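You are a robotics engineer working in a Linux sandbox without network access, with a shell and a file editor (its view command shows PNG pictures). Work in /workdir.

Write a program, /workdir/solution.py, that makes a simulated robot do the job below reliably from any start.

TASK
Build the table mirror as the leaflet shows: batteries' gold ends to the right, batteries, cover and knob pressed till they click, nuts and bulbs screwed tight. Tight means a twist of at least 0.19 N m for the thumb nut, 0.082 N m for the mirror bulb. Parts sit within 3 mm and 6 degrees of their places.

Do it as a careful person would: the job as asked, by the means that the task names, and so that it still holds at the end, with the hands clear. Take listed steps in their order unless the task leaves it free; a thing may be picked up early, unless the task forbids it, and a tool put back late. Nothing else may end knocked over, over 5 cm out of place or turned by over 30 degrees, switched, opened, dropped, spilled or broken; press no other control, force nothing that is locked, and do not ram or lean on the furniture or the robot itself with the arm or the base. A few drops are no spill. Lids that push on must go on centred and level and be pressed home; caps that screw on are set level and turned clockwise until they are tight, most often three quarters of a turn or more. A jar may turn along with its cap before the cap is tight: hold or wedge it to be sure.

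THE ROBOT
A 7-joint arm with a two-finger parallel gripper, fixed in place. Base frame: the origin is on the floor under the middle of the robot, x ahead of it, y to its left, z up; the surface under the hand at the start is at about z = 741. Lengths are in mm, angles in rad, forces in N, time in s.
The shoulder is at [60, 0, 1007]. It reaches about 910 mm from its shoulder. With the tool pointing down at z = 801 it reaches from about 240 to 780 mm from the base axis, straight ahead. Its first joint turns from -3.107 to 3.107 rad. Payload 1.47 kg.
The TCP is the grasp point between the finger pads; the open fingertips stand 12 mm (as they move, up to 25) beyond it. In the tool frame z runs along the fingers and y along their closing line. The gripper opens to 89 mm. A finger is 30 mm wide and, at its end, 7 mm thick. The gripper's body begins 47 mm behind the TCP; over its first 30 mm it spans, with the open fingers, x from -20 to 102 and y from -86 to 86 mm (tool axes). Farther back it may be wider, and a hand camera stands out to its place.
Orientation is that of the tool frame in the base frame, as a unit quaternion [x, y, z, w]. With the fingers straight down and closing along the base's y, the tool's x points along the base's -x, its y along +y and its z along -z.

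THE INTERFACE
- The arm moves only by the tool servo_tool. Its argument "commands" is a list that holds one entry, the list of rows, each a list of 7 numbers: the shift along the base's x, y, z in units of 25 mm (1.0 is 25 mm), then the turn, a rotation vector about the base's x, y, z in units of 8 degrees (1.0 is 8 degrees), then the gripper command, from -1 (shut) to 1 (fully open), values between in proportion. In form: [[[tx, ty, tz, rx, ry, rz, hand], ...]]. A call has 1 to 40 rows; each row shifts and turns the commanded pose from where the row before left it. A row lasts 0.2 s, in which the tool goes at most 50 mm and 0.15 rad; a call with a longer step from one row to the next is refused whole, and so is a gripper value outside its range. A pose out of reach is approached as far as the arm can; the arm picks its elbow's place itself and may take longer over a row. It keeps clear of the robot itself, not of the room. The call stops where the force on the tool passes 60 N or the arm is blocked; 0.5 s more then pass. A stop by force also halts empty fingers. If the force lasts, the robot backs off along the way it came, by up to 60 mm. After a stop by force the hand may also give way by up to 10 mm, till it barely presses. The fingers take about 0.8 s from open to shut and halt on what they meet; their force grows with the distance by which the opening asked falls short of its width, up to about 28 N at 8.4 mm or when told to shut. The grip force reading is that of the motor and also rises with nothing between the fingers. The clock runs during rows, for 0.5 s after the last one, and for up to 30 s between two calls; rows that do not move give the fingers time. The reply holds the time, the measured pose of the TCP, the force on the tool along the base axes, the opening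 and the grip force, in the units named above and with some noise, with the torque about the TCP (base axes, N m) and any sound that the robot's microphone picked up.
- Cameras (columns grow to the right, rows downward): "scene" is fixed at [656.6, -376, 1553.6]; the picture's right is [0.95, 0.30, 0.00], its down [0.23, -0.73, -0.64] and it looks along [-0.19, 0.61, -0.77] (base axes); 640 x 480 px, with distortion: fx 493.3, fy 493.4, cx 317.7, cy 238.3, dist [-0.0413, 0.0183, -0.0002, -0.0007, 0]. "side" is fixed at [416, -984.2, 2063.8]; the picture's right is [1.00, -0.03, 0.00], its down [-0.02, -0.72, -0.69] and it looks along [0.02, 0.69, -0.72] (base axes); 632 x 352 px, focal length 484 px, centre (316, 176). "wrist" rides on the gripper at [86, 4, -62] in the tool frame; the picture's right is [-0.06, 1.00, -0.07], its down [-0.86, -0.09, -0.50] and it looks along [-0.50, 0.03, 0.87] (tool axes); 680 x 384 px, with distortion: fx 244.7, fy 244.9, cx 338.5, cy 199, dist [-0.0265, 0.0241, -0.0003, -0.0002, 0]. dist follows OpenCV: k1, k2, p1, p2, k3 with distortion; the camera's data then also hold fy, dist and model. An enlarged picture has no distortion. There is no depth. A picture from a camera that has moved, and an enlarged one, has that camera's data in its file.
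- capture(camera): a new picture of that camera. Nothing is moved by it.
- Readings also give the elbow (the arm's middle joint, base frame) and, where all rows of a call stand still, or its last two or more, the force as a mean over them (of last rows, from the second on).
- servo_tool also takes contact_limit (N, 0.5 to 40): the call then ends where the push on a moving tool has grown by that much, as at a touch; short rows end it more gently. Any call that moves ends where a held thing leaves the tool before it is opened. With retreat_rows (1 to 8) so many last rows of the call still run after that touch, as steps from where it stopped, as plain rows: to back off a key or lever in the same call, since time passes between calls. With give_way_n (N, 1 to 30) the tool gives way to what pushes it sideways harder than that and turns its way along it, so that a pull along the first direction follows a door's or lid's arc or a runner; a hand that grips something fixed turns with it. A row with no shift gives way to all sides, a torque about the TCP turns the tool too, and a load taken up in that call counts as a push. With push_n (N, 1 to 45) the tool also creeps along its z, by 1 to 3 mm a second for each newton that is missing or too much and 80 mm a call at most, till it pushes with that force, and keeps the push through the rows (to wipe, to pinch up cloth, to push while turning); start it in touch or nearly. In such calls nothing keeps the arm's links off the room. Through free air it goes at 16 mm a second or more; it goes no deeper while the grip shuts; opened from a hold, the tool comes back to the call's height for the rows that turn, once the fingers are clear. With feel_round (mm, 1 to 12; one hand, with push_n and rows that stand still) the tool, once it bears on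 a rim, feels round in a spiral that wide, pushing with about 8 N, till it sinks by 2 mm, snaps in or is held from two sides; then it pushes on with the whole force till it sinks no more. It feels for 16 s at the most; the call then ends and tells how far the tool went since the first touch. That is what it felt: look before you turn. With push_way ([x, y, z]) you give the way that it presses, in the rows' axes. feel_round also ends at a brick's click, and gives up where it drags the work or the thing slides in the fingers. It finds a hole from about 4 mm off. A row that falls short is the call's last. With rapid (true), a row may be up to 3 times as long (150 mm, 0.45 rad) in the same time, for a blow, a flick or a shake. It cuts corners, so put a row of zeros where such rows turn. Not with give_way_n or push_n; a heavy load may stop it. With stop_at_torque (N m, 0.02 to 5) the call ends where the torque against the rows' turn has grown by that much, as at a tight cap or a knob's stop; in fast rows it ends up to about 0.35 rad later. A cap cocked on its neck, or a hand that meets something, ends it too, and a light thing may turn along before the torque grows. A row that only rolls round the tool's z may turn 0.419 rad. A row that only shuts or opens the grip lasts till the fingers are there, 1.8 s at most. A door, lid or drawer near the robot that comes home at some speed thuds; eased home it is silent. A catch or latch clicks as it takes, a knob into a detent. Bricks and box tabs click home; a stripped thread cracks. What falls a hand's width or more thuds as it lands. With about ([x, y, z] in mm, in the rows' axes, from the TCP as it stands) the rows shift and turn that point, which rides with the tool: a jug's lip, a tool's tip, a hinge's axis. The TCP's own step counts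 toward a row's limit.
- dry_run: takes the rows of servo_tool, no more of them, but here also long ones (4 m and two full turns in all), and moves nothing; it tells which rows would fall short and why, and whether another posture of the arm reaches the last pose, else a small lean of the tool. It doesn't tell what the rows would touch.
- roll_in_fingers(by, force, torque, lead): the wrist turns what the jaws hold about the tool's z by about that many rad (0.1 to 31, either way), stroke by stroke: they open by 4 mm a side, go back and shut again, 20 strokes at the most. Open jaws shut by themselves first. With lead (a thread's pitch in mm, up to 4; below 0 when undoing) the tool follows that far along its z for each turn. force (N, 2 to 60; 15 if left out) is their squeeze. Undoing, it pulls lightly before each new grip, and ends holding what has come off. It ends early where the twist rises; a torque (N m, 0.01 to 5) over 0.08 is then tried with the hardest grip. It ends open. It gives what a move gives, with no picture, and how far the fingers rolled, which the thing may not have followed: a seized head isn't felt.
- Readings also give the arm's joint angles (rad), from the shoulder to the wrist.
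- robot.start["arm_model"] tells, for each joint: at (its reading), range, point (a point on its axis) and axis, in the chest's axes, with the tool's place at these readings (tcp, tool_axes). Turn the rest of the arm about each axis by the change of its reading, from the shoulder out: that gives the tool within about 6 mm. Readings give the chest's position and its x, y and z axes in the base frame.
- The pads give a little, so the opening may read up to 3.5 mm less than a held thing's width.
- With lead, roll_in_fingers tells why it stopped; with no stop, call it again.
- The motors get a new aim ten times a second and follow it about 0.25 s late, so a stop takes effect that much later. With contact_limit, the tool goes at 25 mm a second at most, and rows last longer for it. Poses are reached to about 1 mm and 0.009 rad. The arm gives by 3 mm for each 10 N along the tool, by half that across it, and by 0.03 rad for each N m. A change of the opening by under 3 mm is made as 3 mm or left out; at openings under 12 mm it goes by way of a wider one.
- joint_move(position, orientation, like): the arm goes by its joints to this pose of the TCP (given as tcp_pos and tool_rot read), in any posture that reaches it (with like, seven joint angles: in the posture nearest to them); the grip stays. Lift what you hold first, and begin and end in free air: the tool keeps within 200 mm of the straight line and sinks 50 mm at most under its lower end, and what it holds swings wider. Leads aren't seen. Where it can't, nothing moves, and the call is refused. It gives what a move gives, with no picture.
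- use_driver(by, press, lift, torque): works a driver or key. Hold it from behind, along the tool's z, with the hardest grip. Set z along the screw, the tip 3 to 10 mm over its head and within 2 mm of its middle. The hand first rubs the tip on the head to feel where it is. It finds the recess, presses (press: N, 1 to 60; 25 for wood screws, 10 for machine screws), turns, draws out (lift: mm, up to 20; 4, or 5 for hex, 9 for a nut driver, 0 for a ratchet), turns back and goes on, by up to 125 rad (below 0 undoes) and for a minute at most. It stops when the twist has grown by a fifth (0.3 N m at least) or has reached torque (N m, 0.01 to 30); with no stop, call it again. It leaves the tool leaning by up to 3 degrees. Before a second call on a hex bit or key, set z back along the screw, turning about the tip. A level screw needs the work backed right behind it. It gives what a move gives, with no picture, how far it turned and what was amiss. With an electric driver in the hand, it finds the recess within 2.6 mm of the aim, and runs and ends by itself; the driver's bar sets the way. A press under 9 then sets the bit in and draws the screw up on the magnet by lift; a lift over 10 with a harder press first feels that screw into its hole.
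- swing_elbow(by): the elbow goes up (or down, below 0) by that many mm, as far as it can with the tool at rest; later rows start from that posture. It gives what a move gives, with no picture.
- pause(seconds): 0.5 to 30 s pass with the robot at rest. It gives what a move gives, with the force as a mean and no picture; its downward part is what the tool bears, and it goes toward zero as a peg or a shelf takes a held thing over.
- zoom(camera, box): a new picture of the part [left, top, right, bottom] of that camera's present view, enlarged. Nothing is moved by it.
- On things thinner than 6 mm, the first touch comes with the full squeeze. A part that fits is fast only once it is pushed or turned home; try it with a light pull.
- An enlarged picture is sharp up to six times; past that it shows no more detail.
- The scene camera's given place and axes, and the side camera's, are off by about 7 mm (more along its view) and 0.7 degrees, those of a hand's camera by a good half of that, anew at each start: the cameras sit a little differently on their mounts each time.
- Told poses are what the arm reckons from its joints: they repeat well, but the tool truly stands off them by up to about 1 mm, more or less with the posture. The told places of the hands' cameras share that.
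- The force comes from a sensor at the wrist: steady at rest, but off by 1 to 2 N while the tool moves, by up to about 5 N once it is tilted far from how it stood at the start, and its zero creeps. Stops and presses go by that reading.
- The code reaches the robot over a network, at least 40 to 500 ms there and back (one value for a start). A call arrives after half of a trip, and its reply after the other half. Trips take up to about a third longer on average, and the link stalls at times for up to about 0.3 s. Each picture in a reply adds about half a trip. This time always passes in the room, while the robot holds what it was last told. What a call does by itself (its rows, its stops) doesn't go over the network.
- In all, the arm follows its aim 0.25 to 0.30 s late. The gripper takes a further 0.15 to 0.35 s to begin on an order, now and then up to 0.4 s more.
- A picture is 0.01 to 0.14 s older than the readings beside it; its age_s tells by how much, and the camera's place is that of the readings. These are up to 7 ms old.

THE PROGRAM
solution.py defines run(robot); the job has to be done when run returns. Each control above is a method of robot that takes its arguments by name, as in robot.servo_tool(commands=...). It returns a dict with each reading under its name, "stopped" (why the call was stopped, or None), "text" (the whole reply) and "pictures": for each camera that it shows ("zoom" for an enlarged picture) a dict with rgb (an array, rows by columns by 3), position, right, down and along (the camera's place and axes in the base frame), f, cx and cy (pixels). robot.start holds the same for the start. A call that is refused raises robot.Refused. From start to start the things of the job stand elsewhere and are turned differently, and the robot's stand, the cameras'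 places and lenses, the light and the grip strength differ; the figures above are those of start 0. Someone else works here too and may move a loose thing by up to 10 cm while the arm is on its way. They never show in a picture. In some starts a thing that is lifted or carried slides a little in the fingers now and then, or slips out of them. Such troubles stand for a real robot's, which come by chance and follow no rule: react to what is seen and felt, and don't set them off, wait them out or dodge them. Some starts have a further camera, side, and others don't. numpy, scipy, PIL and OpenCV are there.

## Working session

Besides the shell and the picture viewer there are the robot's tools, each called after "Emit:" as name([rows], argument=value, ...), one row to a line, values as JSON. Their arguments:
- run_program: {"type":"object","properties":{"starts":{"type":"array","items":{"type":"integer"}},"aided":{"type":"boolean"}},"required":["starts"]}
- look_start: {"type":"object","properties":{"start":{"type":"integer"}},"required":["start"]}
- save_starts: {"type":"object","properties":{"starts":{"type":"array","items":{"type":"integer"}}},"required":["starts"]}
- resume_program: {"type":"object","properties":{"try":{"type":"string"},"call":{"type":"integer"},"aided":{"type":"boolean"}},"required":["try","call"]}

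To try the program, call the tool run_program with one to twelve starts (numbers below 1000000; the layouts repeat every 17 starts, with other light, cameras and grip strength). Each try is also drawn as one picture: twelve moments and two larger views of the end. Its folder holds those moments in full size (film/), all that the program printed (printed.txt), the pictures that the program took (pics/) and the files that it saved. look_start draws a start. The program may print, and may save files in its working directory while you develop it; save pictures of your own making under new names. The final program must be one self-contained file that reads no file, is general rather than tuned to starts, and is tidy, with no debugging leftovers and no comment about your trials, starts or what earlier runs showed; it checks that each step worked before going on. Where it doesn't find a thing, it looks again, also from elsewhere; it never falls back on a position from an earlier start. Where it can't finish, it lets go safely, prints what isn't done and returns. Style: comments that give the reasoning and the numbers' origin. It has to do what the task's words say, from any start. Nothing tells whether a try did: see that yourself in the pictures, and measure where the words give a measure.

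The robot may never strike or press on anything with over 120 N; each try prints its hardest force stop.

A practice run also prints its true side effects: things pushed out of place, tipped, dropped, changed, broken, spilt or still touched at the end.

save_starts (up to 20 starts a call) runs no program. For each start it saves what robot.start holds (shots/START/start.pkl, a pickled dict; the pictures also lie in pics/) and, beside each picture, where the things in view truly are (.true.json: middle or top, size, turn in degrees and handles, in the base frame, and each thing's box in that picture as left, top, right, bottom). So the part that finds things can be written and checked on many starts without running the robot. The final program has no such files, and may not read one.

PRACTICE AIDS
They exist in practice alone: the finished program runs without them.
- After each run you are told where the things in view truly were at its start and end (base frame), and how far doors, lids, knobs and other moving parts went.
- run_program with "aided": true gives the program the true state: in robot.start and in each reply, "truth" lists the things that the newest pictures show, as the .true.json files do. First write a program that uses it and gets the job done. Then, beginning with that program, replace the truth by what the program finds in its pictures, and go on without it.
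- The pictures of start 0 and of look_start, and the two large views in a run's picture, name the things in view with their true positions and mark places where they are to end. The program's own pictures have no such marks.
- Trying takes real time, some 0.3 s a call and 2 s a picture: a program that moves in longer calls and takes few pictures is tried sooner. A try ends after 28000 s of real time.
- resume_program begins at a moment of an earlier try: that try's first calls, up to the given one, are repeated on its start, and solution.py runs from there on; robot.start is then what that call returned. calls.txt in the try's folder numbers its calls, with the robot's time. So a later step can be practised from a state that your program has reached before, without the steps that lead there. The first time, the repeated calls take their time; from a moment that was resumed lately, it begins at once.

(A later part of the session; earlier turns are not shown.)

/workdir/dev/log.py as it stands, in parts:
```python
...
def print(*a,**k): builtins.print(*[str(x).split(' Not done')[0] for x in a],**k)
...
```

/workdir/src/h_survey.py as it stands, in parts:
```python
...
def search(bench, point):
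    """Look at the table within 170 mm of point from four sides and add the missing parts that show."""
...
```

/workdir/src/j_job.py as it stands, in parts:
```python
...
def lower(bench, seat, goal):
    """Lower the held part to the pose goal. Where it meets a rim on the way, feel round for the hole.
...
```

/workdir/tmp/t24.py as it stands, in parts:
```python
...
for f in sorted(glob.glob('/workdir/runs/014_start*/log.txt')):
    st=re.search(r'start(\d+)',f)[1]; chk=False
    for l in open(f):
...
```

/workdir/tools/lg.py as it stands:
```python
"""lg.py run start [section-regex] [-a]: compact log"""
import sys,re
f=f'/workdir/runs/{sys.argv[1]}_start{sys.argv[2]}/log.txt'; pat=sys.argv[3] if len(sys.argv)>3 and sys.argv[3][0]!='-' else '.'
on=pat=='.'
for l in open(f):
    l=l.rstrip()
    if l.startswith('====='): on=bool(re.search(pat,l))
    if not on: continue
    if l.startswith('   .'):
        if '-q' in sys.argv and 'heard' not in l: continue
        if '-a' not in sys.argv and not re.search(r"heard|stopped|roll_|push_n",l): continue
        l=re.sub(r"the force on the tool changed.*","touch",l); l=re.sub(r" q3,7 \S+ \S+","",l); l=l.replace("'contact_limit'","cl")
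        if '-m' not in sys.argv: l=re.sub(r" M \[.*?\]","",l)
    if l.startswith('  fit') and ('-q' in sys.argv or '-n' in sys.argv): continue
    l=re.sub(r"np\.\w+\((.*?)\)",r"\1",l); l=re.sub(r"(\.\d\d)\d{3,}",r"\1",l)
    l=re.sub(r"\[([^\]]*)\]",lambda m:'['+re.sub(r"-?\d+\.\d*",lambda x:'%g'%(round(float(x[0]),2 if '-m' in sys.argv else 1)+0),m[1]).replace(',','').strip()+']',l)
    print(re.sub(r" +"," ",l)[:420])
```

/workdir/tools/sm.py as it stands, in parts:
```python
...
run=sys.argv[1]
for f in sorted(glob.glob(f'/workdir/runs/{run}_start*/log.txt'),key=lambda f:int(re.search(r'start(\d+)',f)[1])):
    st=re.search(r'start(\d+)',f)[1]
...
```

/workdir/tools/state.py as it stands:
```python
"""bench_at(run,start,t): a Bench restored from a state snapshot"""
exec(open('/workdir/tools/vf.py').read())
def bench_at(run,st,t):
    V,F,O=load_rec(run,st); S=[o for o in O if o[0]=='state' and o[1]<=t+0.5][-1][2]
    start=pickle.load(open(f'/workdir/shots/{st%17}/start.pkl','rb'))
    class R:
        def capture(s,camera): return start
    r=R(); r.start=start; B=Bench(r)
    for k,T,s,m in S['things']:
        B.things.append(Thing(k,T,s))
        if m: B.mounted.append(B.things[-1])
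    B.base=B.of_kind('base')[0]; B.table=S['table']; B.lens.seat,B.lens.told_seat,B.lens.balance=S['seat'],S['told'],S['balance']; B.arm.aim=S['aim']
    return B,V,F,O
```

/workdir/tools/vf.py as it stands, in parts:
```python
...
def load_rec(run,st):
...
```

View /workdir/tmp/a.png

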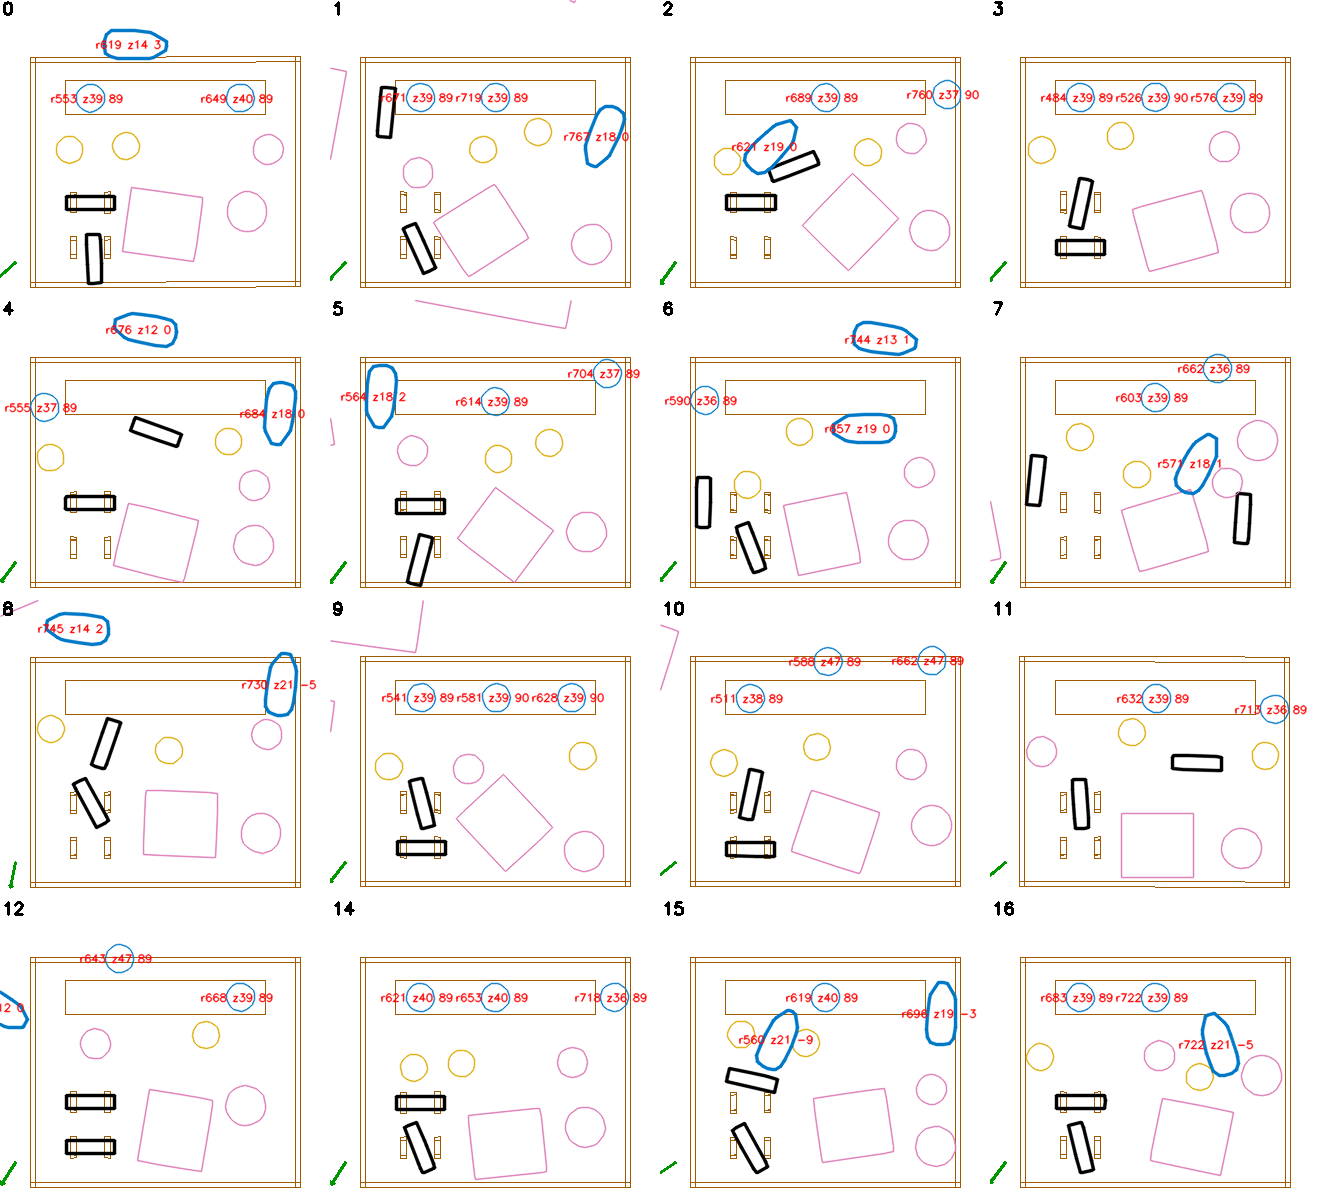

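```bash
cd /workdir && python3 tools/lg.py 014 8 "left nut" -n -a | head -32; echo ......; python3 tools/lg.py 014 11 "right nut" -n -a | sed -n '8,24p'; echo .....; python3 tools/lg.py 014 11 "middle bulb" -n | cut -c1-200 | grep -v "plan_move bulb\|plan_move None" | head -40
```

```text
===== mount left nut t 448.1
 > search_all_over nut t 448.1
 > inspect nut t 448.1
 . 451.6 joint [534.7 295 970.7] err [130.3 -169.4 -30] F [-0.4 -0.1 0.1] w 37.6 0.1
 . 453.4 servo 6 [534.8 295 845.4] err [-0.2 0.1 -0.3] F [-0.5 0 0.3] w 37.6 0.0
 . 455.0 joint [646.2 230.4 845.4] err [111.2 -64.5 -0.3] F [-0.3 -0.2 0.3] w 37.6 0.1
 > offset left nut nut t 455.0
 < offset [346.2 -166.7 0] cpu 0.0
 > plan_move nut t 455.0
 < plan_move ('cost 1.33 g0.75 w26 open 38 part 32 tilt 0 0', array([0 0 11])) cpu 0.1
 > take nut t 455.0
 . 456.4 servo 1 [646.1 230.4 845.4] err [0 -0.3 -0.3] F [-0.3 -0.2 0.2] w 37.6 0.1
 . 458.3 joint [606.1 307.2 834.9] err [-40 76.5 -10.8] F [-0.1 -0.2 0] w 37.6 0.1
 . 459.9 servo 4 [625.6 311 825.5] err [-0.2 -0.1 -0.5] F [-0.4 0 0.1] w 37.6 0.0
 . 462.3 servo 9 {cl: 4} [626.2 311.2 790.5] err [0.4 0.1 -0.5] F [-0.3 0.1 0.1] w 37.6 0.2
 . 463.9 servo 1 [626.1 311.2 791.8] err [0.3 0.1 0.8] F [-0.6 -0.2 2] w 0.0 22.3
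SETBACK in take : the fingers did not get the nut
 > recover t 463.9
 . 465.3 servo 4 [626.1 311.2 791.8] err [0.3 0.1 0.8] F [-1 -0.5 3.2] w 0.0 22.1
 . 466.2 servo 5 [625.7 311.1 808.9] err [0 0 0] F [-0.5 0 0] w 0.0 22.8 stopped in row 3: the held thing left the tool; the commanded pose is now the measured one
===== mount left nut t 466.2
 > search_all_over nut t 466.2
 > search t 466.2
 . 467.2 servo 1 [626.1 311.3 834.8] err [0.4 0.2 0.9] F [-0.3 0.2 0.6] w 0.0 22.8
 . 468.8 joint [669.2 198 1067.4] err [43.5 -113.1 233.5] F [-0.7 -0.5 -0.7] w 0.0 22.9
 . 470.4 joint [547.3 419.6 1068.1] err [-121.6 221 -0.2] F [-0.3 -0.2 0] w 0.0 22.8
 . 473.3 joint [435.5 358.7 1029.2] err [-112.3 -60.1 -39.1] F [-0.1 -0.5 -0.4] w 0.0 22.5
 . 475.5 joint [558.2 136.5 1029] err [122 -222.4 -0.1] F [-0.4 -0.3 0] w 0.0 22.4
 > find bulb t 475.5
 < find [array([633 372 763])] cpu 1.5
 > find nut t 475.5
 < find [array([628 306 762])] cpu 1.1
......
 < offset [334.6 -172.9 0] cpu 0.0
 > plan_move nut t 1108.2
 < plan_move ('cost 0.76 g0.75 w27 open 39 part 33 tilt 0 0', array([0 0 11.3])) cpu 0.1
 > take nut t 1108.2
 . 1111.6 servo 1 [756.3 -47 843.8] err [-0.1 0.1 -0.2] F [1.1 1.9 0] w 40.0 0.1
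 . 1112.8 servo 1 [755.8 -47 866.7] err [-0.6 0.1 -2.3] F [1.2 1.8 -1.3] w 40.0 0.0
 . 1114.6 joint [728.6 -109.5 869.2] err [-27.8 -62.4 0.2] F [1.3 1.8 0] w 40.0 0.2
 . 1115.9 servo 2 [728 -109.3 847] err [-0.3 0.2 0.1] F [1.3 2 -0.1] w 40.0 0.2
 . 1118.8 servo 5 [725.9 -129.6 827.8] err [0 -0.3 -0.1] F [1.2 2 0] w 40.0 0.0
 . 1121.6 servo 9 {cl: 4} [725.8 -129.4 792.9] err [-0.1 -0.1 0.1] F [1.4 1.8 0.1] w 40.0 0.0
 . 1123.4 servo 1 [726.3 -129.3 794.1] err [0 0 0] F [1.2 1.9 1] w 0.0 22.5 stopped in row 1: the held thing left the tool; the commanded pose is now the measured one
SETBACK in take : the fingers did not get the nut
 > recover t 1123.4
 . 1125.2 servo 4 [726.4 -129.3 794.1] err [0.1 0 0] F [1 1.9 0.8] w 0.0 21.9
 . 1126.5 servo 5 [726.3 -129.2 811.1] err [0 0 0] F [1.4 2 0.1] w 0.0 22.4 stopped in row 3: the held thing left the tool; the commanded pose is now the measured one
===== mount right nut t 1126.5
 > search_all_over nut t 1126.5
.....
===== mount middle bulb t 1699.7
 > search_all_over bulb t 1699.7
 > inspect bulb t 1699.7
 > offset middle bulb bulb t 1707.8
 < offset [153.4 -163.9 93.3] cpu 0.0
 > lay_out bulb t 1707.8
 > make_room bulb t 1707.8
SETBACK in make_room : the fingers cannot get at the bulb
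 > recover t 1707.8
===== mount middle bulb t 1742.5
 > search_all_over bulb t 1742.5
 > inspect bulb t 1742.5
 > offset middle bulb bulb t 1749.9
 < offset [153.5 -163.8 93.4] cpu 0.0
 > lay_out bulb t 1749.9
 > make_room bulb t 1749.9
SETBACK in make_room : the fingers cannot get at the bulb
 > recover t 1749.9
===== mount middle bulb t 1784.2
 > search_all_over bulb t 1784.2
 > inspect bulb t 1784.2
 > offset middle bulb bulb t 1791.7
 < offset [153.4 -163.6 93.3] cpu 0.0
 > lay_out bulb t 1791.7
 > make_room bulb t 1791.7
SETBACK in make_room : the fingers cannot get at the bulb
 > recover t 1791.7
===== mount middle bulb t 1823.6
 > search_all_over bulb t 1823.6
 > inspect bulb t 1823.6
 > offset middle bulb bulb t 1831.3
 < offset [153.4 -163.7 93.2] cpu 0.0
 > lay_out bulb t 1831.3
 > make_room bulb t 1831.3
SETBACK in make_room : the fingers cannot get at the bulb
 > recover t 1831.3
GAVEUP middle bulb
```

```bash
cd /workdir && python3 tools/lg.py 014 8 "left nut" | grep "fit" | head -7;  python3 tools/lg.py 014 11 "right nut" | grep "fit" | head -7; cat > tmp/t1.py <<'E'
exec(open('/workdir/tools/plan.py').read())
for st,t0 in((8,458),(11,1115)):
    V,F,O=load_rec('014',st)
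    o=[o for o in O if o[0]=='truth' and o[1]>=t0][0]
    for t in o[3]:
        if 'nut' in t['name'] or 'tray' in t['name']: print(st,t)
E
python3 tmp/t1.py; python3 tools/lg.py 014 11 "left bulb" -n | cut -c1-200 | grep -v "plan_move bulb\|plan_move None" | head -30
```

```text
 fit 346 nut v137+2 r 6 share 0.93 at [625.8 311.1 762.4] moved [-0.1 0.1 0.1] turn [0 0 0]
 fit 347 nut v137+2 r 6 share 0.93 at [625.8 311.1 762.4] moved [-0.1 0.1 0.1] turn [0 0 0]
 fit 348 bulb v138+2 r 3 share 0.88 at [724 337.9 763.3] moved [0 -0.2 0.3] turn [-0.3 -0.1 -0.6]
 fit 349 nut v138+2 r 3 share 0.82 at [666.1 201 762.1] moved [0.6 -0.3 -0.5] turn [0 0 0]
 fit 350 knob v138+2 r 3 share 0.79 at [728.1 125.1 762.7] moved [0.6 -1.6 -1] turn [0 0 0]
 fit 351 nut v141+1 r 2.5 share 0.97 at [626.1 311.2 762.4] moved [0.3 0.1 0] turn [0 0 6.2]
 fit 352 nut v137+3 r 1.5 share 0.95 at [625.8 311.1 762.1] moved [-0.3 -0.1 -0.3] turn [0 0 0]
 fit 372 nut v161+2 r 6 share 0.99 at [726 -129.3 764] moved [-0.1 0.1 0.4] turn [0 0 0]
 fit 373 nut v161+2 r 6 share 0.99 at [726 -129.3 764] moved [-0.1 0.1 0.4] turn [0 0 0]
 fit 374 bulb v162+2 r 3 share 0.95 at [767 -103.8 788.6] moved [0.7 0.2 0.6] turn [0 0 -1.4]
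 fit 375 cup v162+2 r 3 share 0.97 at [641.1 -175.2 785.4] moved [-0.3 0.5 0.9] turn [0 0 1.4]
 fit 376 bulb v162+2 r 3 share 0.50 at [691.2 -8.2 792.8] moved [-1.7 1 1.4] turn [0 0 0]
 fit 377 nut v165+1 r 2.5 share 0.98 at [725.7 -129.3 764] moved [-0.3 0.1 0] turn [0 0 0.1]
 fit 378 nut v161+3 r 1.5 share 0.98 at [725.9 -129.3 763.9] moved [0.2 0 0] turn [0 0 0]
===== mount left bulb t 1253.5
 > search_all_over bulb t 1253.5
 > search t 1253.5
 > find bulb t 1269.2
 < find [] cpu 1.4
 > find nut t 1269.2
 < find [array([ 729 -130 764])] cpu 0.9
 > search t 1269.2
 > find bulb t 1285.6
 < find [] cpu 1.4
 > search t 1285.6
 > find bulb t 1303.1
 < find [] cpu 1.3
 > search t 1303.1
 > find bulb t 1320.8
 < find [] cpu 1.5
 > search t 1320.8
 > find bulb t 1354.5
 < find [] cpu 1.5
 > search t 1354.5
 > find bulb t 1387.1
 < find [] cpu 1.4
 > search t 1387.1
 > find bulb t 1404.8
 < find [] cpu 1.5
 > search t 1404.8
 > find bulb t 1422.3
 < find [] cpu 1.4
 > search t 1422.3
 > find bulb t 1440.5Traceback (most recent call last):
  File "/workdir/tmp/t1.py", line 4, in <module>
    o=[o for o in O if o[0]=='truth' and o[1]>=t0][0]
                                         ^^^^^^^^
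TypeError: '>=' not supported between instances of 'NoneType' and 'int'
```

```bash
cd /workdir && cat > tmp/t1.py <<'E'
exec(open('/workdir/tools/plan.py').read())
for st,n in((8,137),(11,161)):
    V,F,O=load_rec('014',st)
    o=[o for o in O if o[0]=='truth' and o[2]>=n+1][0]
    for t in o[3]:
        if 'nut' in t['name'] or 'tray' in t['name']: print(st,{k:v for k,v in t.items() if k!='box'})
E
python3 tmp/t1.py; python3 tools/vf.py 014 8 3 0.6 f346 f351 s11 f372 f377; grep -h "plan_move ('cost" -B1 runs/014_start*/log.txt | grep -A1 "plan_move nut" | grep cost | cut -c14-90 | sort | uniq -c | sort -rn | head -30
```

```text
8 {'name': 'thumb nut', 'centre': [626.0, 311.0, 761.0], 'size': [26.0, 26.0, 14.0], 'yaw': 23.0, 'tilt': 0, 'foot_top_z': [754.0, 768.0]}
8 {'name': 'thumb nut', 'centre': [666.0, 201.0, 761.0], 'size': [26.0, 26.0, 14.0], 'yaw': 96.0, 'tilt': 0, 'foot_top_z': [754.0, 768.0]}
8 {'name': 'bulb and battery tray', 'centre': [645.0, 193.0, 759.0], 'size': [263.0, 224.0, 20.0], 'yaw': -60.0, 'tilt': 0, 'foot_top_z': [749.0, 769.0]}
11 {'name': 'thumb nut', 'centre': [726.0, -129.0, 762.0], 'size': [27.0, 27.0, 14.0], 'yaw': 23.0, 'tilt': 0, 'foot_top_z': [755.0, 769.0]}
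11 {'name': 'thumb nut', 'centre': [467.0, 337.0, 936.0], 'size': [27.0, 27.0, 14.0], 'yaw': 81.0, 'tilt': 0, 'foot_top_z': [928.0, 943.0]}
11 {'name': 'bulb and battery tray', 'centre': [637.0, -60.0, 760.0], 'size': [273.0, 232.0, 20.0], 'yaw': -47.0, 'tilt': 0, 'foot_top_z': [750.0, 770.0]}
      3 ('cost 0.76 g0.75 w27 open 39 part 33 tilt 0 0', array([ 0. ,  0. , 11.3])) c
      2 ('cost 0.00 g0.00 w29 open 41 part 35 tilt 0 0', array([0.  , 0.  , 2.85])) c
      2 ('cost 0.00 g0.00 w27 open 39 part 33 tilt 0 0', array([0.  , 0.  , 2.35])) c
      1 ('cost 3.54 g1.75 w25 open 29 part 31 tilt 20 20', array([10.59,  0.  , 14.61
      1 ('cost 2.83 g0.75 w26 open 38 part 32 tilt 0 0', array([ 0.,  0., 11.])) cpu 
      1 ('cost 1.63 g0.75 w26 open 38 part 32 tilt 0 0', array([ 0.,  0., 11.])) cpu 
      1 ('cost 1.57 g1.06 w25 open 32 part 31 tilt 10 10', array([-8.69,  0.  ,  6.08
      1 ('cost 1.36 g0.75 w26 open 38 part 32 tilt 0 0', array([ 0.,  0., 11.])) cpu 
      1 ('cost 1.33 g0.75 w26 open 38 part 32 tilt 0 0', array([ 0.,  0., 11.])) cpu 
      1 ('cost 1.24 g0.92 w26 open 38 part 32 tilt 10 10', array([ 4.58,  0.  , 11.84
      1 ('cost 0.75 g0.75 w27 open 39 part 33 tilt 0 0', array([ 0. ,  0. , 11.3])) c
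      1 ('cost 0.62 g0.56 w29 open 41 part 35 tilt 0 0', array([-9.  ,  0.  ,  2.85])
      1 ('cost 0.59 g0.00 w29 open 41 part 35 tilt 0 0', array([0.  , 0.  , 2.95])) c
      1 ('cost 0.56 g0.00 w27 open 34 part 33 tilt 0 0', array([0.  , 0.  , 2.14])) c
      1 ('cost 0.55 g0.17 w27 open 39 part 33 tilt 0 0', array([-5.  ,  0.  ,  2.14])
      1 ('cost 0.51 g0.25 w28 open 35 part 34 tilt 0 0', array([0.  , 0.  , 5.72])) c
      1 ('cost 0.36 g0.25 w26 open 38 part 32 tilt 0 0', array([0.  , 0.  , 4.93])) c
      1 ('cost 0.35 g0.25 w25 open 37 part 31 tilt 0 0', array([0.  , 0.  , 4.63])) c
      1 ('cost 0.29 g0.00 w27 open 39 part 33 tilt 0 0', array([0.  , 0.  , 2.14])) c
      1 ('cost 0.28 g0.25 w26 open 38 part 32 tilt 0 0', array([0.  , 0.  , 5.08])) c
      1 ('cost 0.27 g0.25 w25 open 37 part 31 tilt 0 0', array([0. , 0. , 4.7])) cpu 
      1 ('cost 0.27 g0.00 w27 open 39 part 33 tilt 0 0', array([0.  , 0.  , 2.14])) c
      1 ('cost 0.25 g0.25 w25 open 37 part 31 tilt 0 0', array([0. , 0. , 4.7])) cpu 
      1 ('cost 0.19 g0.17 w27 open 39 part 33 tilt 0 0', array([-5. ,  0. ,  2.3])) c
      1 ('cost 0.18 g0.00 w25 open 37 part 31 tilt 0 0', array([0.  , 0.  , 1.63])) c
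      1 ('cost 0.15 g0.00 w28 open 40 part 34 tilt 0 0', array([0.  , 0.  , 2.72])) c
      1 ('cost 0.04 g0.00 w27 open 39 part 33 tilt 0 0', array([0.  , 0.  , 2.42])) c
      1 ('cost 0.03 g0.00 w26 open 38 part 32 tilt 0 0', array([0., 0., 2.])) cpu 0.0
      1 ('cost 0.02 g0.00 w29 open 41 part 35 tilt 0 0', array([0.  , 0.  , 2.95])) c
      1 ('cost 0.02 g0.00 w29 open 41 part 35 tilt 0 0', array([0.  , 0.  , 2.85])) c
```

View /workdir/tmp/a.png

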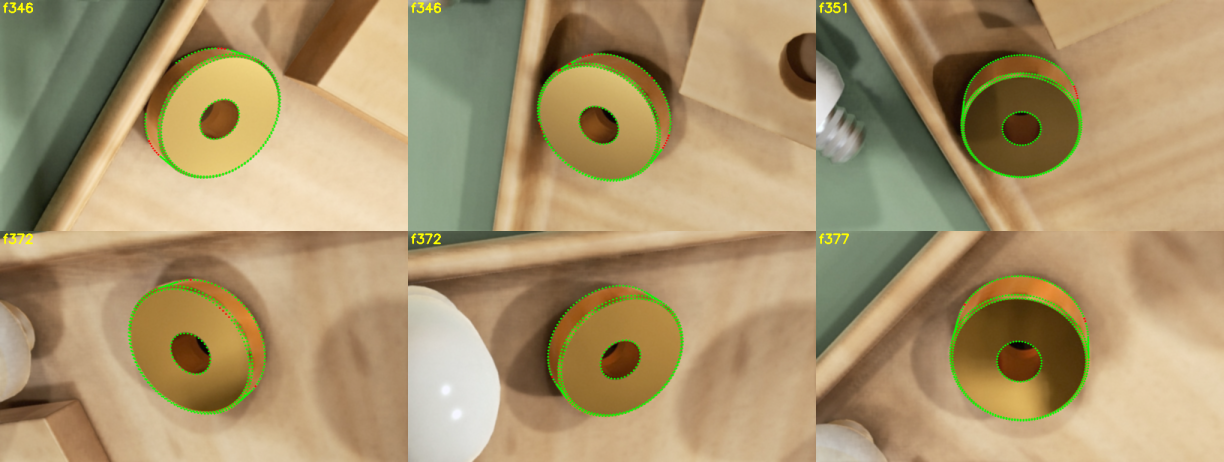

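```bash
cd /workdir && for s in 0 1 2 4 5 6 7 8 11 12 15 16; do echo "#$s $(grep -c 'set_down' runs/014_start$s/log.txt)"; grep -A1 "plan_move bulb" runs/014_start$s/log.txt | grep "cost" | cut -c14-100 | sed 's/array//; s/  */ /g'; done | cut -c1-90 | head -60; python3 tools/lg.py 014 5 "right nut" -n -a | sed -n '9,20p' | cut -c1-170;  python3 tools/lg.py 014 5 "knob" -n -a | sed -n '9,18p' | cut -c1-170
```

```text
#0 1
('cost 0.00 g0.00 w26 open 38 part 32 tilt 0 0', ([ 0. , 0. , 25.81])) cpu 0.0
#1 3
('cost 0.00 g0.00 w30 open 42 part 36 tilt 0 0', ([ 0. , 0. , 31.26])) cpu 0.1
('cost 0.00 g0.00 w30 open 42 part 36 tilt 0 0', ([ 0. , 0. , 31.26])) cpu 0.0
('cost 0.43 g0.00 w30 open 42 part 36 tilt 0 0', ([ 0. , 0. , 31.26])) cpu 0.0
#2 4
('cost 2.54 g0.85 w28 open 40 part 34 tilt 36 55', ([ 1.23, 0. , 32.43])) cpu 0.
('cost 0.00 g0.00 w28 open 40 part 34 tilt 0 0', ([ 0. , 0. , 27.46])) cpu 0.0
('cost 0.00 g0.00 w28 open 40 part 34 tilt 0 0', ([ 0. , 0. , 27.46])) cpu 0.0
('cost 0.58 g0.00 w28 open 40 part 34 tilt 10 10', ([-2.08, 0. , 27.64])) cpu 0.
('cost 0.00 g0.00 w28 open 40 part 34 tilt 0 0', ([ 0. , 0. , 27.46])) cpu 0.0
#4 3
('cost 0.01 g0.00 w30 open 42 part 36 tilt 0 0', ([ 0. , 0. , 30.83])) cpu 0.0
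#5 1
#6 12
('cost 0.01 g0.00 w30 open 42 part 36 tilt 0 0', ([ 0. , 0. , 30.26])) cpu 0.0
('cost 0.00 g0.00 w30 open 42 part 36 tilt 0 0', ([ 0. , 0. , 30.26])) cpu 0.0
('cost 0.00 g0.00 w30 open 42 part 36 tilt 0 0', ([ 0. , 0. , 30.26])) cpu 0.0
('cost 0.00 g0.00 w30 open 42 part 36 tilt 0 0', ([ 0. , 0. , 30.26])) cpu 0.0
('cost 0.00 g0.00 w30 open 42 part 36 tilt 0 0', ([ 0. , 0. , 30.26])) cpu 0.0
('cost 0.00 g0.00 w30 open 42 part 36 tilt 0 0', ([ 0. , 0. , 30.26])) cpu 0.0
('cost 0.00 g0.00 w30 open 42 part 36 tilt 0 0', ([ 0. , 0. , 30.26])) cpu 0.0
('cost 0.00 g0.00 w30 open 42 part 36 tilt 0 0', ([ 0. , 0. , 30.26])) cpu 0.0
#7 1
('cost 0.00 g0.00 w29 open 41 part 35 tilt 0 0', ([ 0. , 0. , 28.94])) cpu 0.0
#8 2
#11 3
('cost 4.31 g1.10 w28 open 32 part 34 tilt 39 55', ([ 3.28, 0. , 34.66])) cpu 1.
#12 9
('cost 1.88 g0.60 w27 open 39 part 33 tilt 35 55', ([-0.82, 0. , 30.49])) cpu 1.
('cost 0.01 g0.00 w27 open 39 part 33 tilt 0 0', ([ 0. , 0. , 26.82])) cpu 0.0
('cost 0.00 g0.00 w27 open 39 part 33 tilt 0 0', ([ 0. , 0. , 26.82])) cpu 0.0
('cost 0.00 g0.00 w27 open 39 part 33 tilt 0 0', ([ 0. , 0. , 26.82])) cpu 0.0
('cost 0.00 g0.00 w27 open 39 part 33 tilt 0 0', ([ 0. , 0. , 26.82])) cpu 0.0
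('cost 0.01 g0.00 w27 open 39 part 33 tilt 0 0', ([ 0. , 0. , 26.82])) cpu 0.0
('cost 0.00 g0.00 w27 open 39 part 33 tilt 0 0', ([ 0. , 0. , 26.82])) cpu 0.0
('cost 0.00 g0.00 w27 open 39 part 33 tilt 0 0', ([ 0. , 0. , 26.82])) cpu 0.0
('cost 0.00 g0.00 w27 open 39 part 33 tilt 0 0', ([ 0. , 0. , 26.82])) cpu 0.0
#15 4
#16 7
('cost 0.00 g0.00 w28 open 40 part 34 tilt 0 0', ([ 0. , 0. , 27.72])) cpu 0.0
('cost 0.30 g0.00 w28 open 40 part 34 tilt 10 10', ([-2.08, 0. , 27.9 ])) cpu 0.
('cost 0.00 g0.00 w28 open 40 part 34 tilt 0 0', ([ 0. , 0. , 27.72])) cpu 0.0
('cost 1.94 g0.60 w28 open 40 part 34 tilt 36 55', ([-0.82, 0. , 31.2 ])) cpu 0.
('cost 1.91 g0.60 w28 open 40 part 34 tilt 37 55', ([-0.82, 0. , 31.2 ])) cpu 0.
('cost 0.01 g0.00 w28 open 40 part 34 tilt 0 0', ([ 0. , 0. , 27.72])) cpu 0.0
 > offset right nut nut t 998.6
 < offset [288.6 -173.5 0] cpu 0.0
 > plan_move nut t 998.6
 < plan_move ('cost 0.01 g0.00 w27 open 39 part 33 tilt 0 0', array([0 0 2.4])) cpu 0.0
 > take nut t 998.6
 . 1001.0 servo 1 [575.8 174.2 836.3] err [-0.3 0.3 0.1] F [0.3 -0.3 -0.1] w 39.9 0.0
 . 1002.3 servo 2 [575.7 174.1 867.4] err [-0.4 0.2 0.5] F [0.5 -0.2 -0.3] w 39.9 0.1
 . 1004.0 joint [610.3 226.7 866.9] err [34.2 52.8 0] F [0.5 -0.3 -0.2] w 39.9 0.1
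 . 1005.3 servo 3 [610 226.1 816.3] err [0.2 -0.2 -0.6] F [0.5 -0.3 0] w 39.9 0.1
 . 1007.3 servo 4 [625.1 239.3 808.3] err [0.3 -0.2 0.5] F [0.3 -0.3 0.2] w 39.9 0.0
 . 1009.8 servo 9 {cl: 4} [625 239.1 781.7] err [0 0 0] F [-0.3 -0.7 0] w 39.9 0.1 stopped in row 9: touch
SETBACK in take : the fingers met something beside the nut
 . 1744.9 servo 2 [573.1 330.9 840.8] err [0 0.4 0.8] F [0.9 -0.7 -0.6] w 46.5 0.0
 > offset knob knob t 1744.9
 < offset [137.3 -25.9 0] cpu 0.0
 > plan_move knob t 1744.9
 < plan_move ('cost 0.28 g0.17 w30 open 42 part 36 tilt 0 0', array([-5 0 2.1])) cpu 0.5
 > take knob t 1744.9
 . 1747.7 servo 1 [573.1 330.9 840.7] err [0 0.4 0.7] F [1 -0.6 -0.3] w 42.2 0.1
 . 1748.8 servo 2 [573.2 330.9 865.7] err [0.1 0.4 0] F [1 -0.6 -0.6] w 42.2 0.2
 . 1750.2 joint [511.9 293.2 865.7] err [-61.2 -37.3 0] F [1 -0.8 -0.6] w 42.2 0.0
 . 1751.6 servo 3 [512.7 293.4 816.2] err [0.1 -0.2 0.5] F [0.9 -0.7 -0.2] w 42.2 0.1
```

```bash
cd /workdir && python3 tools/lg.py 014 16 "left nut" | cut -c1-210 | sed -n '18,60p' | grep -v "^ > "
```

```text
 fit 500 nut v159+3 r 1.5 share 0.99 at [600.7 286.8 759] moved [-0.6 0.6 -0.7] turn [0 0 0.2]
 fit 501 nut v164+1 r 2.65 share 0.97 at [354.7 407.1 785.9] moved [0.4 -0.2 0.5] turn [0 0.1 -0.1]
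 < look_in_hand (array([-5.6 -0.2 19.1]), array([0.1 0 -57.3])) cpu 0.0
 . 627.7 servo 15 {cl: 3} [329 407.7 773.6] err [0 0 0] F [-0.4 0 0.7] w 25.9 28.1 stopped in row 15: touch
 fit 502 nut v165+2 r 6 share 0.96 at [334.3 408 754.6] moved [-0.3 0.7 0.8] turn [0 0 0.2]
 fit 503 nut v165+2 r 6 share 0.96 at [334.3 408 754.6] moved [-0.3 0.7 0.8] turn [0 0 0.3]
 fit 504 bulb v166+2 r 3 share 0.00 at [666.9 313.9 786.9] moved [0 0 0] turn [0 0 0]
 fit 505 knob v166+2 r 3 share 0.00 at [699.9 221.7 760.5] moved [0 0 0] turn [0 0 0]
 fit 506 bulb v166+2 r 3 share 0.00 at [729.1 272.1 786.4] moved [0 0 0] turn [0 0 0]
 < offset [255.9 -175 0] cpu 0.0
 < plan_move ('cost 0.29 g0.00 w27 open 39 part 33 tilt 0 0', array([0 0 2.1])) cpu 0.0
 fit 507 nut v169+1 r 2.5 share 0.97 at [334 407.8 754.5] moved [-0.2 -0.2 -0.1] turn [0 0 -1.5]
 fit 508 nut v165+3 r 1.5 share 0.97 at [334.3 407.9 754.4] moved [0.2 0.1 -0.1] turn [0 0 -0.3]
 fit 509 nut v170+1 r 2.65 share 0.98 at [586.2 422.5 967.1] moved [-0.2 -0.3 0.2] turn [-0.1 0 0]
 < look_in_hand (array([-0.7 -0.2 19.5]), array([0.1 0 -57.3])) cpu 0.0
 fit 510 base v171+2 r 6 share 0.89 at [494.6 387.4 842.3] moved [0 0.2 0] turn [0 0 0.1]
 < track_base (True, array([494.6 387.4 746.7]), -125.35) cpu 0.1
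 . 657.7 servo 10 {cl: 6} [586.6 436.7 964.8] err [0 0 0] F [-0.9 0.1 0.8] w 25.9 28.2 stopped in row 10: touch
 fit 511 nut v173+1 r 2.65 share 0.94 at [586.4 436.5 944.4] moved [0 -0.3 -0.1] turn [-0.1 0 0]
 < look_in_hand (array([-0.9 -0.2 19.6]), array([0.3 0 -57.3])) cpu 0.0
 . 665.5 servo 3 {'push_n': 6, 'push_way': [0 0 -1], 'feel_round': 3} [585.6 431.2 959.4] err [0 0 0] F [-1 -0.3 5.3] w 25.9 27.9 the tool went since the first touch: [-1 -5.6 -5.3] | stopped in row 3: it sank 
 . 666.9 servo 6 {cl: 6} [585.6 431.2 959.3] err [0 0 0] F [-0.7 -0.1 0.8] w 25.9 27.8 stopped in row 4: touch
 fit 512 nut v174+1 r 2.65 share 0.84 at [585.8 430.3 939.8] moved [0 -0.4 0.5] turn [1.7 -0.2 0]
 fit 513 nut v174+1 r 2.65 share 0.81 at [585.8 430.3 939.8] moved [0 -0.4 3.5] turn [1.2 -0.1 0]
 fit 514 nut v174+1 r 2.65 share 0.42 at [585.9 430.7 932.1] moved [0.1 0.1 -1.1] turn [-0.6 0.1 0]
 fit 515 nut v174+1 r 2.65 share 0.42 at [585.9 430.6 931.9] moved [0.1 -0.1 1.6] turn [-0.7 0.1 0]
 fit 516 nut v174+1 r 2.65 share 0.30 at [585.8 430.7 924.8] moved [0 0.1 -2.5] turn [0.2 0 0]
 fit 517 nut v174+1 r 2.65 share 0.30 at [585.8 430.6 924.6] moved [-0.1 0 0.3] turn [0.1 0 0]
 fit 518 nut v174+1 r 2.65 share 0.36 at [585.6 430.7 919.6] moved [-0.2 0.1 -1.7] turn [0.1 0 0]
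 fit 519 nut v174+1 r 2.65 share 0.53 at [586.2 430.8 916.1] moved [0.3 0.1 -2.2] turn [0.3 -0.1 0]
 < look_in_hand (array([-1.3 -0.2 19.2]), array([-1.4 0 -57.3])) cpu 0.1
 . 673.6 servo 3 {'push_n': 6, 'push_way': [0 0 -1], 'feel_round': 3} [577.6 429.8 950] err [0 0 0] F [-1.7 -1 5] w 25.9 28.1 the tool went since the first touch: [-7.9 -1.5 -9.1] | stopped in row 3: it sank an
```

```bash
cd /workdir && python3 tools/lg.py 014 16 "left nut" -n | cut -c1-330 | sed -n '26,48p' | grep -v "^ > "; python3 tools/vf.py 014 16 4 0.5 f510.1 v173 v174 v175;  grep -h "feel_round" runs/01[34]_start*/log.txt | sed -E "s/.*'push_n': ([0-9]+).*first touch: (\[[^]]*\]) . stopped in row [0-9]+: (.{0,40}).*/\1 \2 \3/" | cut -c1-90 | wc -l
```

```text
 . 657.7 servo 10 {cl: 6} [586.6 436.7 964.8] err [0 0 0] F [-0.9 0.1 0.8] w 25.9 28.2 stopped in row 10: touch
 < look_in_hand (array([-0.9 -0.2 19.6]), array([0.3 0 -57.3])) cpu 0.0
 . 665.5 servo 3 {'push_n': 6, 'push_way': [0 0 -1], 'feel_round': 3} [585.6 431.2 959.4] err [0 0 0] F [-1 -0.3 5.3] w 25.9 27.9 the tool went since the first touch: [-1 -5.6 -5.3] | stopped in row 3: it sank and bears again, or is held from two sides; the commanded pose is now the measured one
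 . 666.9 servo 6 {cl: 6} [585.6 431.2 959.3] err [0 0 0] F [-0.7 -0.1 0.8] w 25.9 27.8 stopped in row 4: touch
 < look_in_hand (array([-1.3 -0.2 19.2]), array([-1.4 0 -57.3])) cpu 0.1
 . 673.6 servo 3 {'push_n': 6, 'push_way': [0 0 -1], 'feel_round': 3} [577.6 429.8 950] err [0 0 0] F [-1.7 -1 5] w 25.9 28.1 the tool went since the first touch: [-7.9 -1.5 -9.1] | stopped in row 3: it sank and bears again, or is held from two sides; the commanded pose is now the measured one
 . 675.0 servo 3 {cl: 6} [577.5 429.6 950] err [0 0 0] F [-1 -0.2 0.8] w 25.9 28.2 stopped in row 3: touch
 < lower [-81.9 43.8 178.3] cpu 0.2
 . 691.0 roll_ {'by': 6.28, 'force': 20, 'torque': 0.24, 'lead': 1.25} [578.8 431.9 951.3] err [0 0 0] F [0.5 2.1 0.5] w 38.7 0.0 fingers rolled: 1.536 | strokes: 3 | stopped: the twist at the wrist rose to the torque asked for
SETBACK in screw : the left nut does not screw down
===== mount left nut t 694.4
SETBACK in inspect : the nut is no longer where it was
===== mount left nut t 701.2
66
```

View /workdir/tmp/a.png

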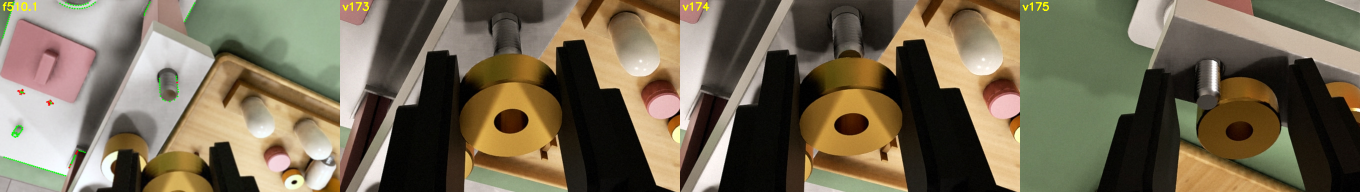

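```bash
cd /workdir && cat > tools/fr.py <<'E'
"""fr.py runs: every lower() with its touches and feel_rounds"""
import sys,re,glob,collections
out=collections.defaultdict(list); n=collections.Counter()
for run in sys.argv[1:]:
  for f in sorted(glob.glob(f'/workdir/runs/{run}_start*/log.txt')):
    st=re.search(r'start(\d+)',f)[1]; ev=None
    for l in open(f):
        if m:=re.match(r' > lower (.*?) +t',l): kind=m[1].split()[-1]; ev=[]; n[kind]+=1
        elif ev is not None:
            if 'feel_round' in l:
                m=re.search(r'first touch: \[(.*?)\]',l); w=re.search(r'stopped in row \d+: (.{0,22})',l)
                ev.append((m[1].replace(',','') if m else '-')+' '+(w[1] if w else '')[3:])
            if l.startswith((' < lower','SETBACK')):
                if ev: out[kind].append(f'{run}/{st}: '+' | '.join(ev[:3])+(f' (+{len(ev)-3})' if len(ev)>3 else '')+(' FAIL' if l[0]=='S' else ' -> '+re.sub(r' +',' ',re.search(r'\[.*\]',l)[0])))
                ev=None
for k in n: print(k,n[k],*['\n   '+o for o in out[k]])
E
python3 tools/fr.py 013 014
```

```text
battery 29
cover 15
pillar 30 
   013/10: -1.6 1.6 -80.4  -> [-98.75 42.37 31.31] 
   013/10: 0.0 1.0 -80.4  -> [99.62 43.6 31.01] 
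   013/3: -1.0 0.9 -80.6  -> [101.2 45.25 31.19] 
   013/9: -1.3 1.7 -80.5  -> [-100.06 43.76 31.2 ] 
   014/0: -0.1 -5.1 -80.5  -> [102.45 40.6 30.85] 
   014/15: 0.2 0.2 -79.8  -> [-100.9 44.03 31.56] 
   014/15: -0.8 1.6 -80.0  -> [98.94 44.42 31.43] 
   014/16: -0.8 1.0 -80.2  -> [-98.83 44.32 31.57] 
   014/16: -0.9 0.2 -80.5  -> [99.56 43.56 32.12] 
   014/2: -1.1 -0.3 -80.5  -> [-99.37 45.25 32.47] 
   014/5: 0.6 -1.1 -80.2  -> [-99.34 45.44 31.74] 
   014/5: 1.7 0.8 -80.0  -> [100.61 44.9 30.8 ] 
   014/6: -  -> [99.93 44.58 31.73] 
   014/7: -  -> [99.34 44.13 31.6 ]
pane 16 
   014/6: 11.4 -10.8 -14.8 sank and bears agai | 3.6 -2.2 -0.9  | 0.6 0.9 -0.4  (+2) FAIL
bar 15 
   013/10: 0.1 1.6 -15.7 sank and bears agai -> [ -1.37 43.85 161.09] 
   013/3: 1.4 3.6 -0.5  -> [ -3.76 45.36 160.38] 
   014/0: -0.1 -0.3 -12.5 sank and bears agai -> [ 0.95 44.3 160.65] 
   014/1: 1.3 -1.8 -17.3 sank and bears agai -> [ 1.84 43.74 161.45] 
   014/15: -0.5 -0.5 -13.7 sank and bears agai -> [ 0.32 44.06 161.94] 
   014/6: -1.0 -0.5 -9.2 sank and bears agai -> [ 0.59 43.46 161.43]
nut 28 
   014/16: -1.0 -5.6 -5.3 sank and bears agai | -7.9 -1.5 -9.1 sank and bears agai -> [-81.94 43.83 178.29] 
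   014/6: 0.0 -0.6 -8.8 sank and bears agai -> [-99.59 43.82 183.16]
bulb 26 
   013/10: 1.3 -0.5 -0.3  | 0.4 -0.1 -0.1  | 0.5 -0.1 0.0 sank and bears agai (+2) FAIL 
   013/3: 1.1 4.1 -6.1 sank and bears agai | 1.4 -0.3 -0.1  | 3.0 -1.0 0.2 sank and bears agai (+2) FAIL 
   013/9: 6.1 -1.2 0.1 sank and bears agai | -1.5 0.3 -0.1 sank and bears agai | -0.4 0.1 -0.1 sank and bears agai (+2) FAIL 
   014/12: -2.5 0.3 0.0 sank and bears agai | -0.2 -0.7 -0.1 sank and bears agai -> [-52.25 41.95 186.39] 
   014/12: 6.9 -7.6 -0.1  | 8.5 0.1 0.1  | 0.7 0.1 -0.3  (+2) FAIL 
   014/12: 2.4 1.0 -0.1 sank and bears agai | 7.1 5.5 0.1  | 0.8 0.3 -0.3  -> [ -5.07 58.01 186.43] 
   014/6: 0.5 -1.2 -0.3 sank and bears agai | 3.8 3.0 -0.2  | 6.6 3.3 -0.1  (+2) FAIL 
   014/6: 0.3 0.4 -0.1 sank and bears agai | 0.2 0.4 0.0 sank and bears agai | -0.2 -1.8 -0.2  (+2) FAIL
cup 11
knob 11 
   014/0: -0.8 0.2 -8.3 sank and bears agai -> [ 84.44 -29.16 31.83] 
   014/16: -0.6 -0.6 -9.1 sank and bears agai -> [ 85.12 -29.46 32.62] 
   014/7: -0.4 -0.4 -9.0 sank and bears agai -> [ 85.09 -29.11 31.98]
```

```bash
cd /workdir && grep -n "" runs/014_start16/log.txt | sed -n '/> take nut t 6[34]/,/657.7/p' | grep -v "  fit" | cut -c1-250 | tail -14; echo; cat > tools/errs.py <<'E'
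import sys,re,glob,numpy as np
for run in sys.argv[1:]:
  for f in sorted(glob.glob(f'/workdir/runs/{run}_start*/log.txt')):
    st=re.search(r'start(\d+)',f)[1]; out=[]
    for l in open(f):
        if m:=re.match(r'===== \w+ (.*) t',l): cur=m[1]
        if m:=re.match(r' > (\w+)',l): fn=m[1]
        if (m:=re.match(r'   \. (\S+) servo .*err \[(.*?)\]',l)) and fn not in('press',) and 'push_n' not in l:
            e=np.array(m[2].split(),float)
            if np.hypot(*e[:2])>2: out.append(f'{m[1]} {cur}/{fn} {e.round(1)}')
    if out: print(run,st,len(out),'; '.join(out[:4]))
E
python3 tools/errs.py 013 014
```

```text
Traceback (most recent call last):
  File "/workdir/tools/errs.py", line 8, in <module>
    if (m:=re.match(r'   \. (\S+) servo .*err \[(.*?)\]',l)) and fn not in('press',) and 'push_n' not in l:
                                                                 ^^
NameError: name 'fn' is not defined. Did you mean: 'f'?
```

```bash
cd /workdir && grep -v "  fit" runs/014_start16/log.txt | grep -B12 "\. 657.7" | grep "^   \." | cut -c1-250; sed -i 's/out=\[\]/out=[]; cur=fn=""/' tools/errs.py; python3 tools/errs.py 013 014 | cut -c1-260
```

```text
   . 643.5 servo 9 {'contact_limit': 4} [334.0, 408.0, 774.2] err [-0.27  0.08 -0.06] F [-0.5  0.3  0.4] M [-0.05, -0.07, 0.0] w 39.0 0.1 q3,7 0.038 -2.119 
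   . 645.0 servo 1  [334.0, 408.0, 774.1] err [-0.27  0.08 -0.16] F [-0.45  0.15  0.38] M [-0.05, -0.07, 0.0] w 25.9 27.9 q3,7 0.037 -2.119 
   . 646.8 servo 6  [334.6, 407.8, 799.4] err [ 0.33 -0.12  0.14] F [-0.5  0.1 -0.3] M [-0.02, -0.09, -0.01] w 25.9 28.0 q3,7 0.045 -2.122 
   . 649.4 servo 8  [333.8, 407.8, 999.1] err [-0.47 -0.12 -0.16] F [-0.4  0.3 -0.2] M [-0.04, -0.07, 0.0] w 25.9 27.9 q3,7 0.087 -2.133 
   . 651.8 joint   [585.9, 423.2, 999.4] err [251.63  15.28   0.14] F [-0.5  0.2 -0.2] M [-0.04, -0.09, 0.0] w 25.9 28.2 q3,7 -0.01 -0.799 
   . 652.9 servo 2  [585.9, 422.6, 986.4] err [-0.01 -0.64 -0.79] F [-0.7  0.3 -0.5] M [-0.05, -0.11, 0.0] w 25.9 28.0 q3,7 -0.009 -0.801 
   . 654.9 servo 6  [586.6, 437.2, 986.7] err [-1.41 -6.5  13.76] F [-0.4  0.   0.1] M [-0.01, -0.07, -0.01] w 25.9 28.4 q3,7 -0.007 -0.785 out of reach, approached as far as the arm can: row 3 (row 3: the arm is stretched; short by 7.0 mm and 0.0 ra
   . 657.7 servo 10 {'contact_limit': 6} [586.6, 436.7, 964.8] err [0. 0. 0.] F [-0.9  0.1  0.8] M [-0.04, -0.11, 0.0] w 25.9 28.2 q3,7 0.024 -0.78 stopped in row 10: the force on the tool changed by as much as was asked; the commanded pose now lies 
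013 10 1 1245.1 right bulb/lower [0.3 2.2 1.2]
013 3 17 65.7 /search [-0.  -2.3 -0.5]; 74.5 /search [-0.2 -2.5  0.3]; 79.1 /search [ 0.8 -2.7  0.1]; 1337.4 right bulb/take [-1.5 -7.5  2.8]
013 9 1 1607.2 right bulb/track_base [ 4.9 -2.6 26.9]
014 11 1 1468.8 left bulb/search [ 3.9 35.8 27.6]
014 12 8 806.2 left nut/search [ 4.2 33.6 26.7]; 1470.5 right nut/search [ 4.6 34.  27. ]; 1756.6 right nut/search [ 4.4 33.6 27. ]; 2032.3 right nut/search [ 4.5 33.8 26.7]
014 16 153 112.2 /draw_base_nearer [2.9 3.2 3. ]; 114.0 /draw_base_nearer [0.6 4.5 3. ]; 654.9 left nut/lower [-1.4 -6.5 13.8]; 908.6 left nut/offset [-4.3 -3.6 -2.1]
014 6 9 1509.1 left bulb/set_down [-2.   1.4 -5.6]; 1727.6 left bulb/recover [-5.9  7.2 -6. ]; 1729.5 left bulb/recover [-6.   7.2 -6.5]; 1916.0 middle bulb/recover [-10.3   8.9  -8.4]
```

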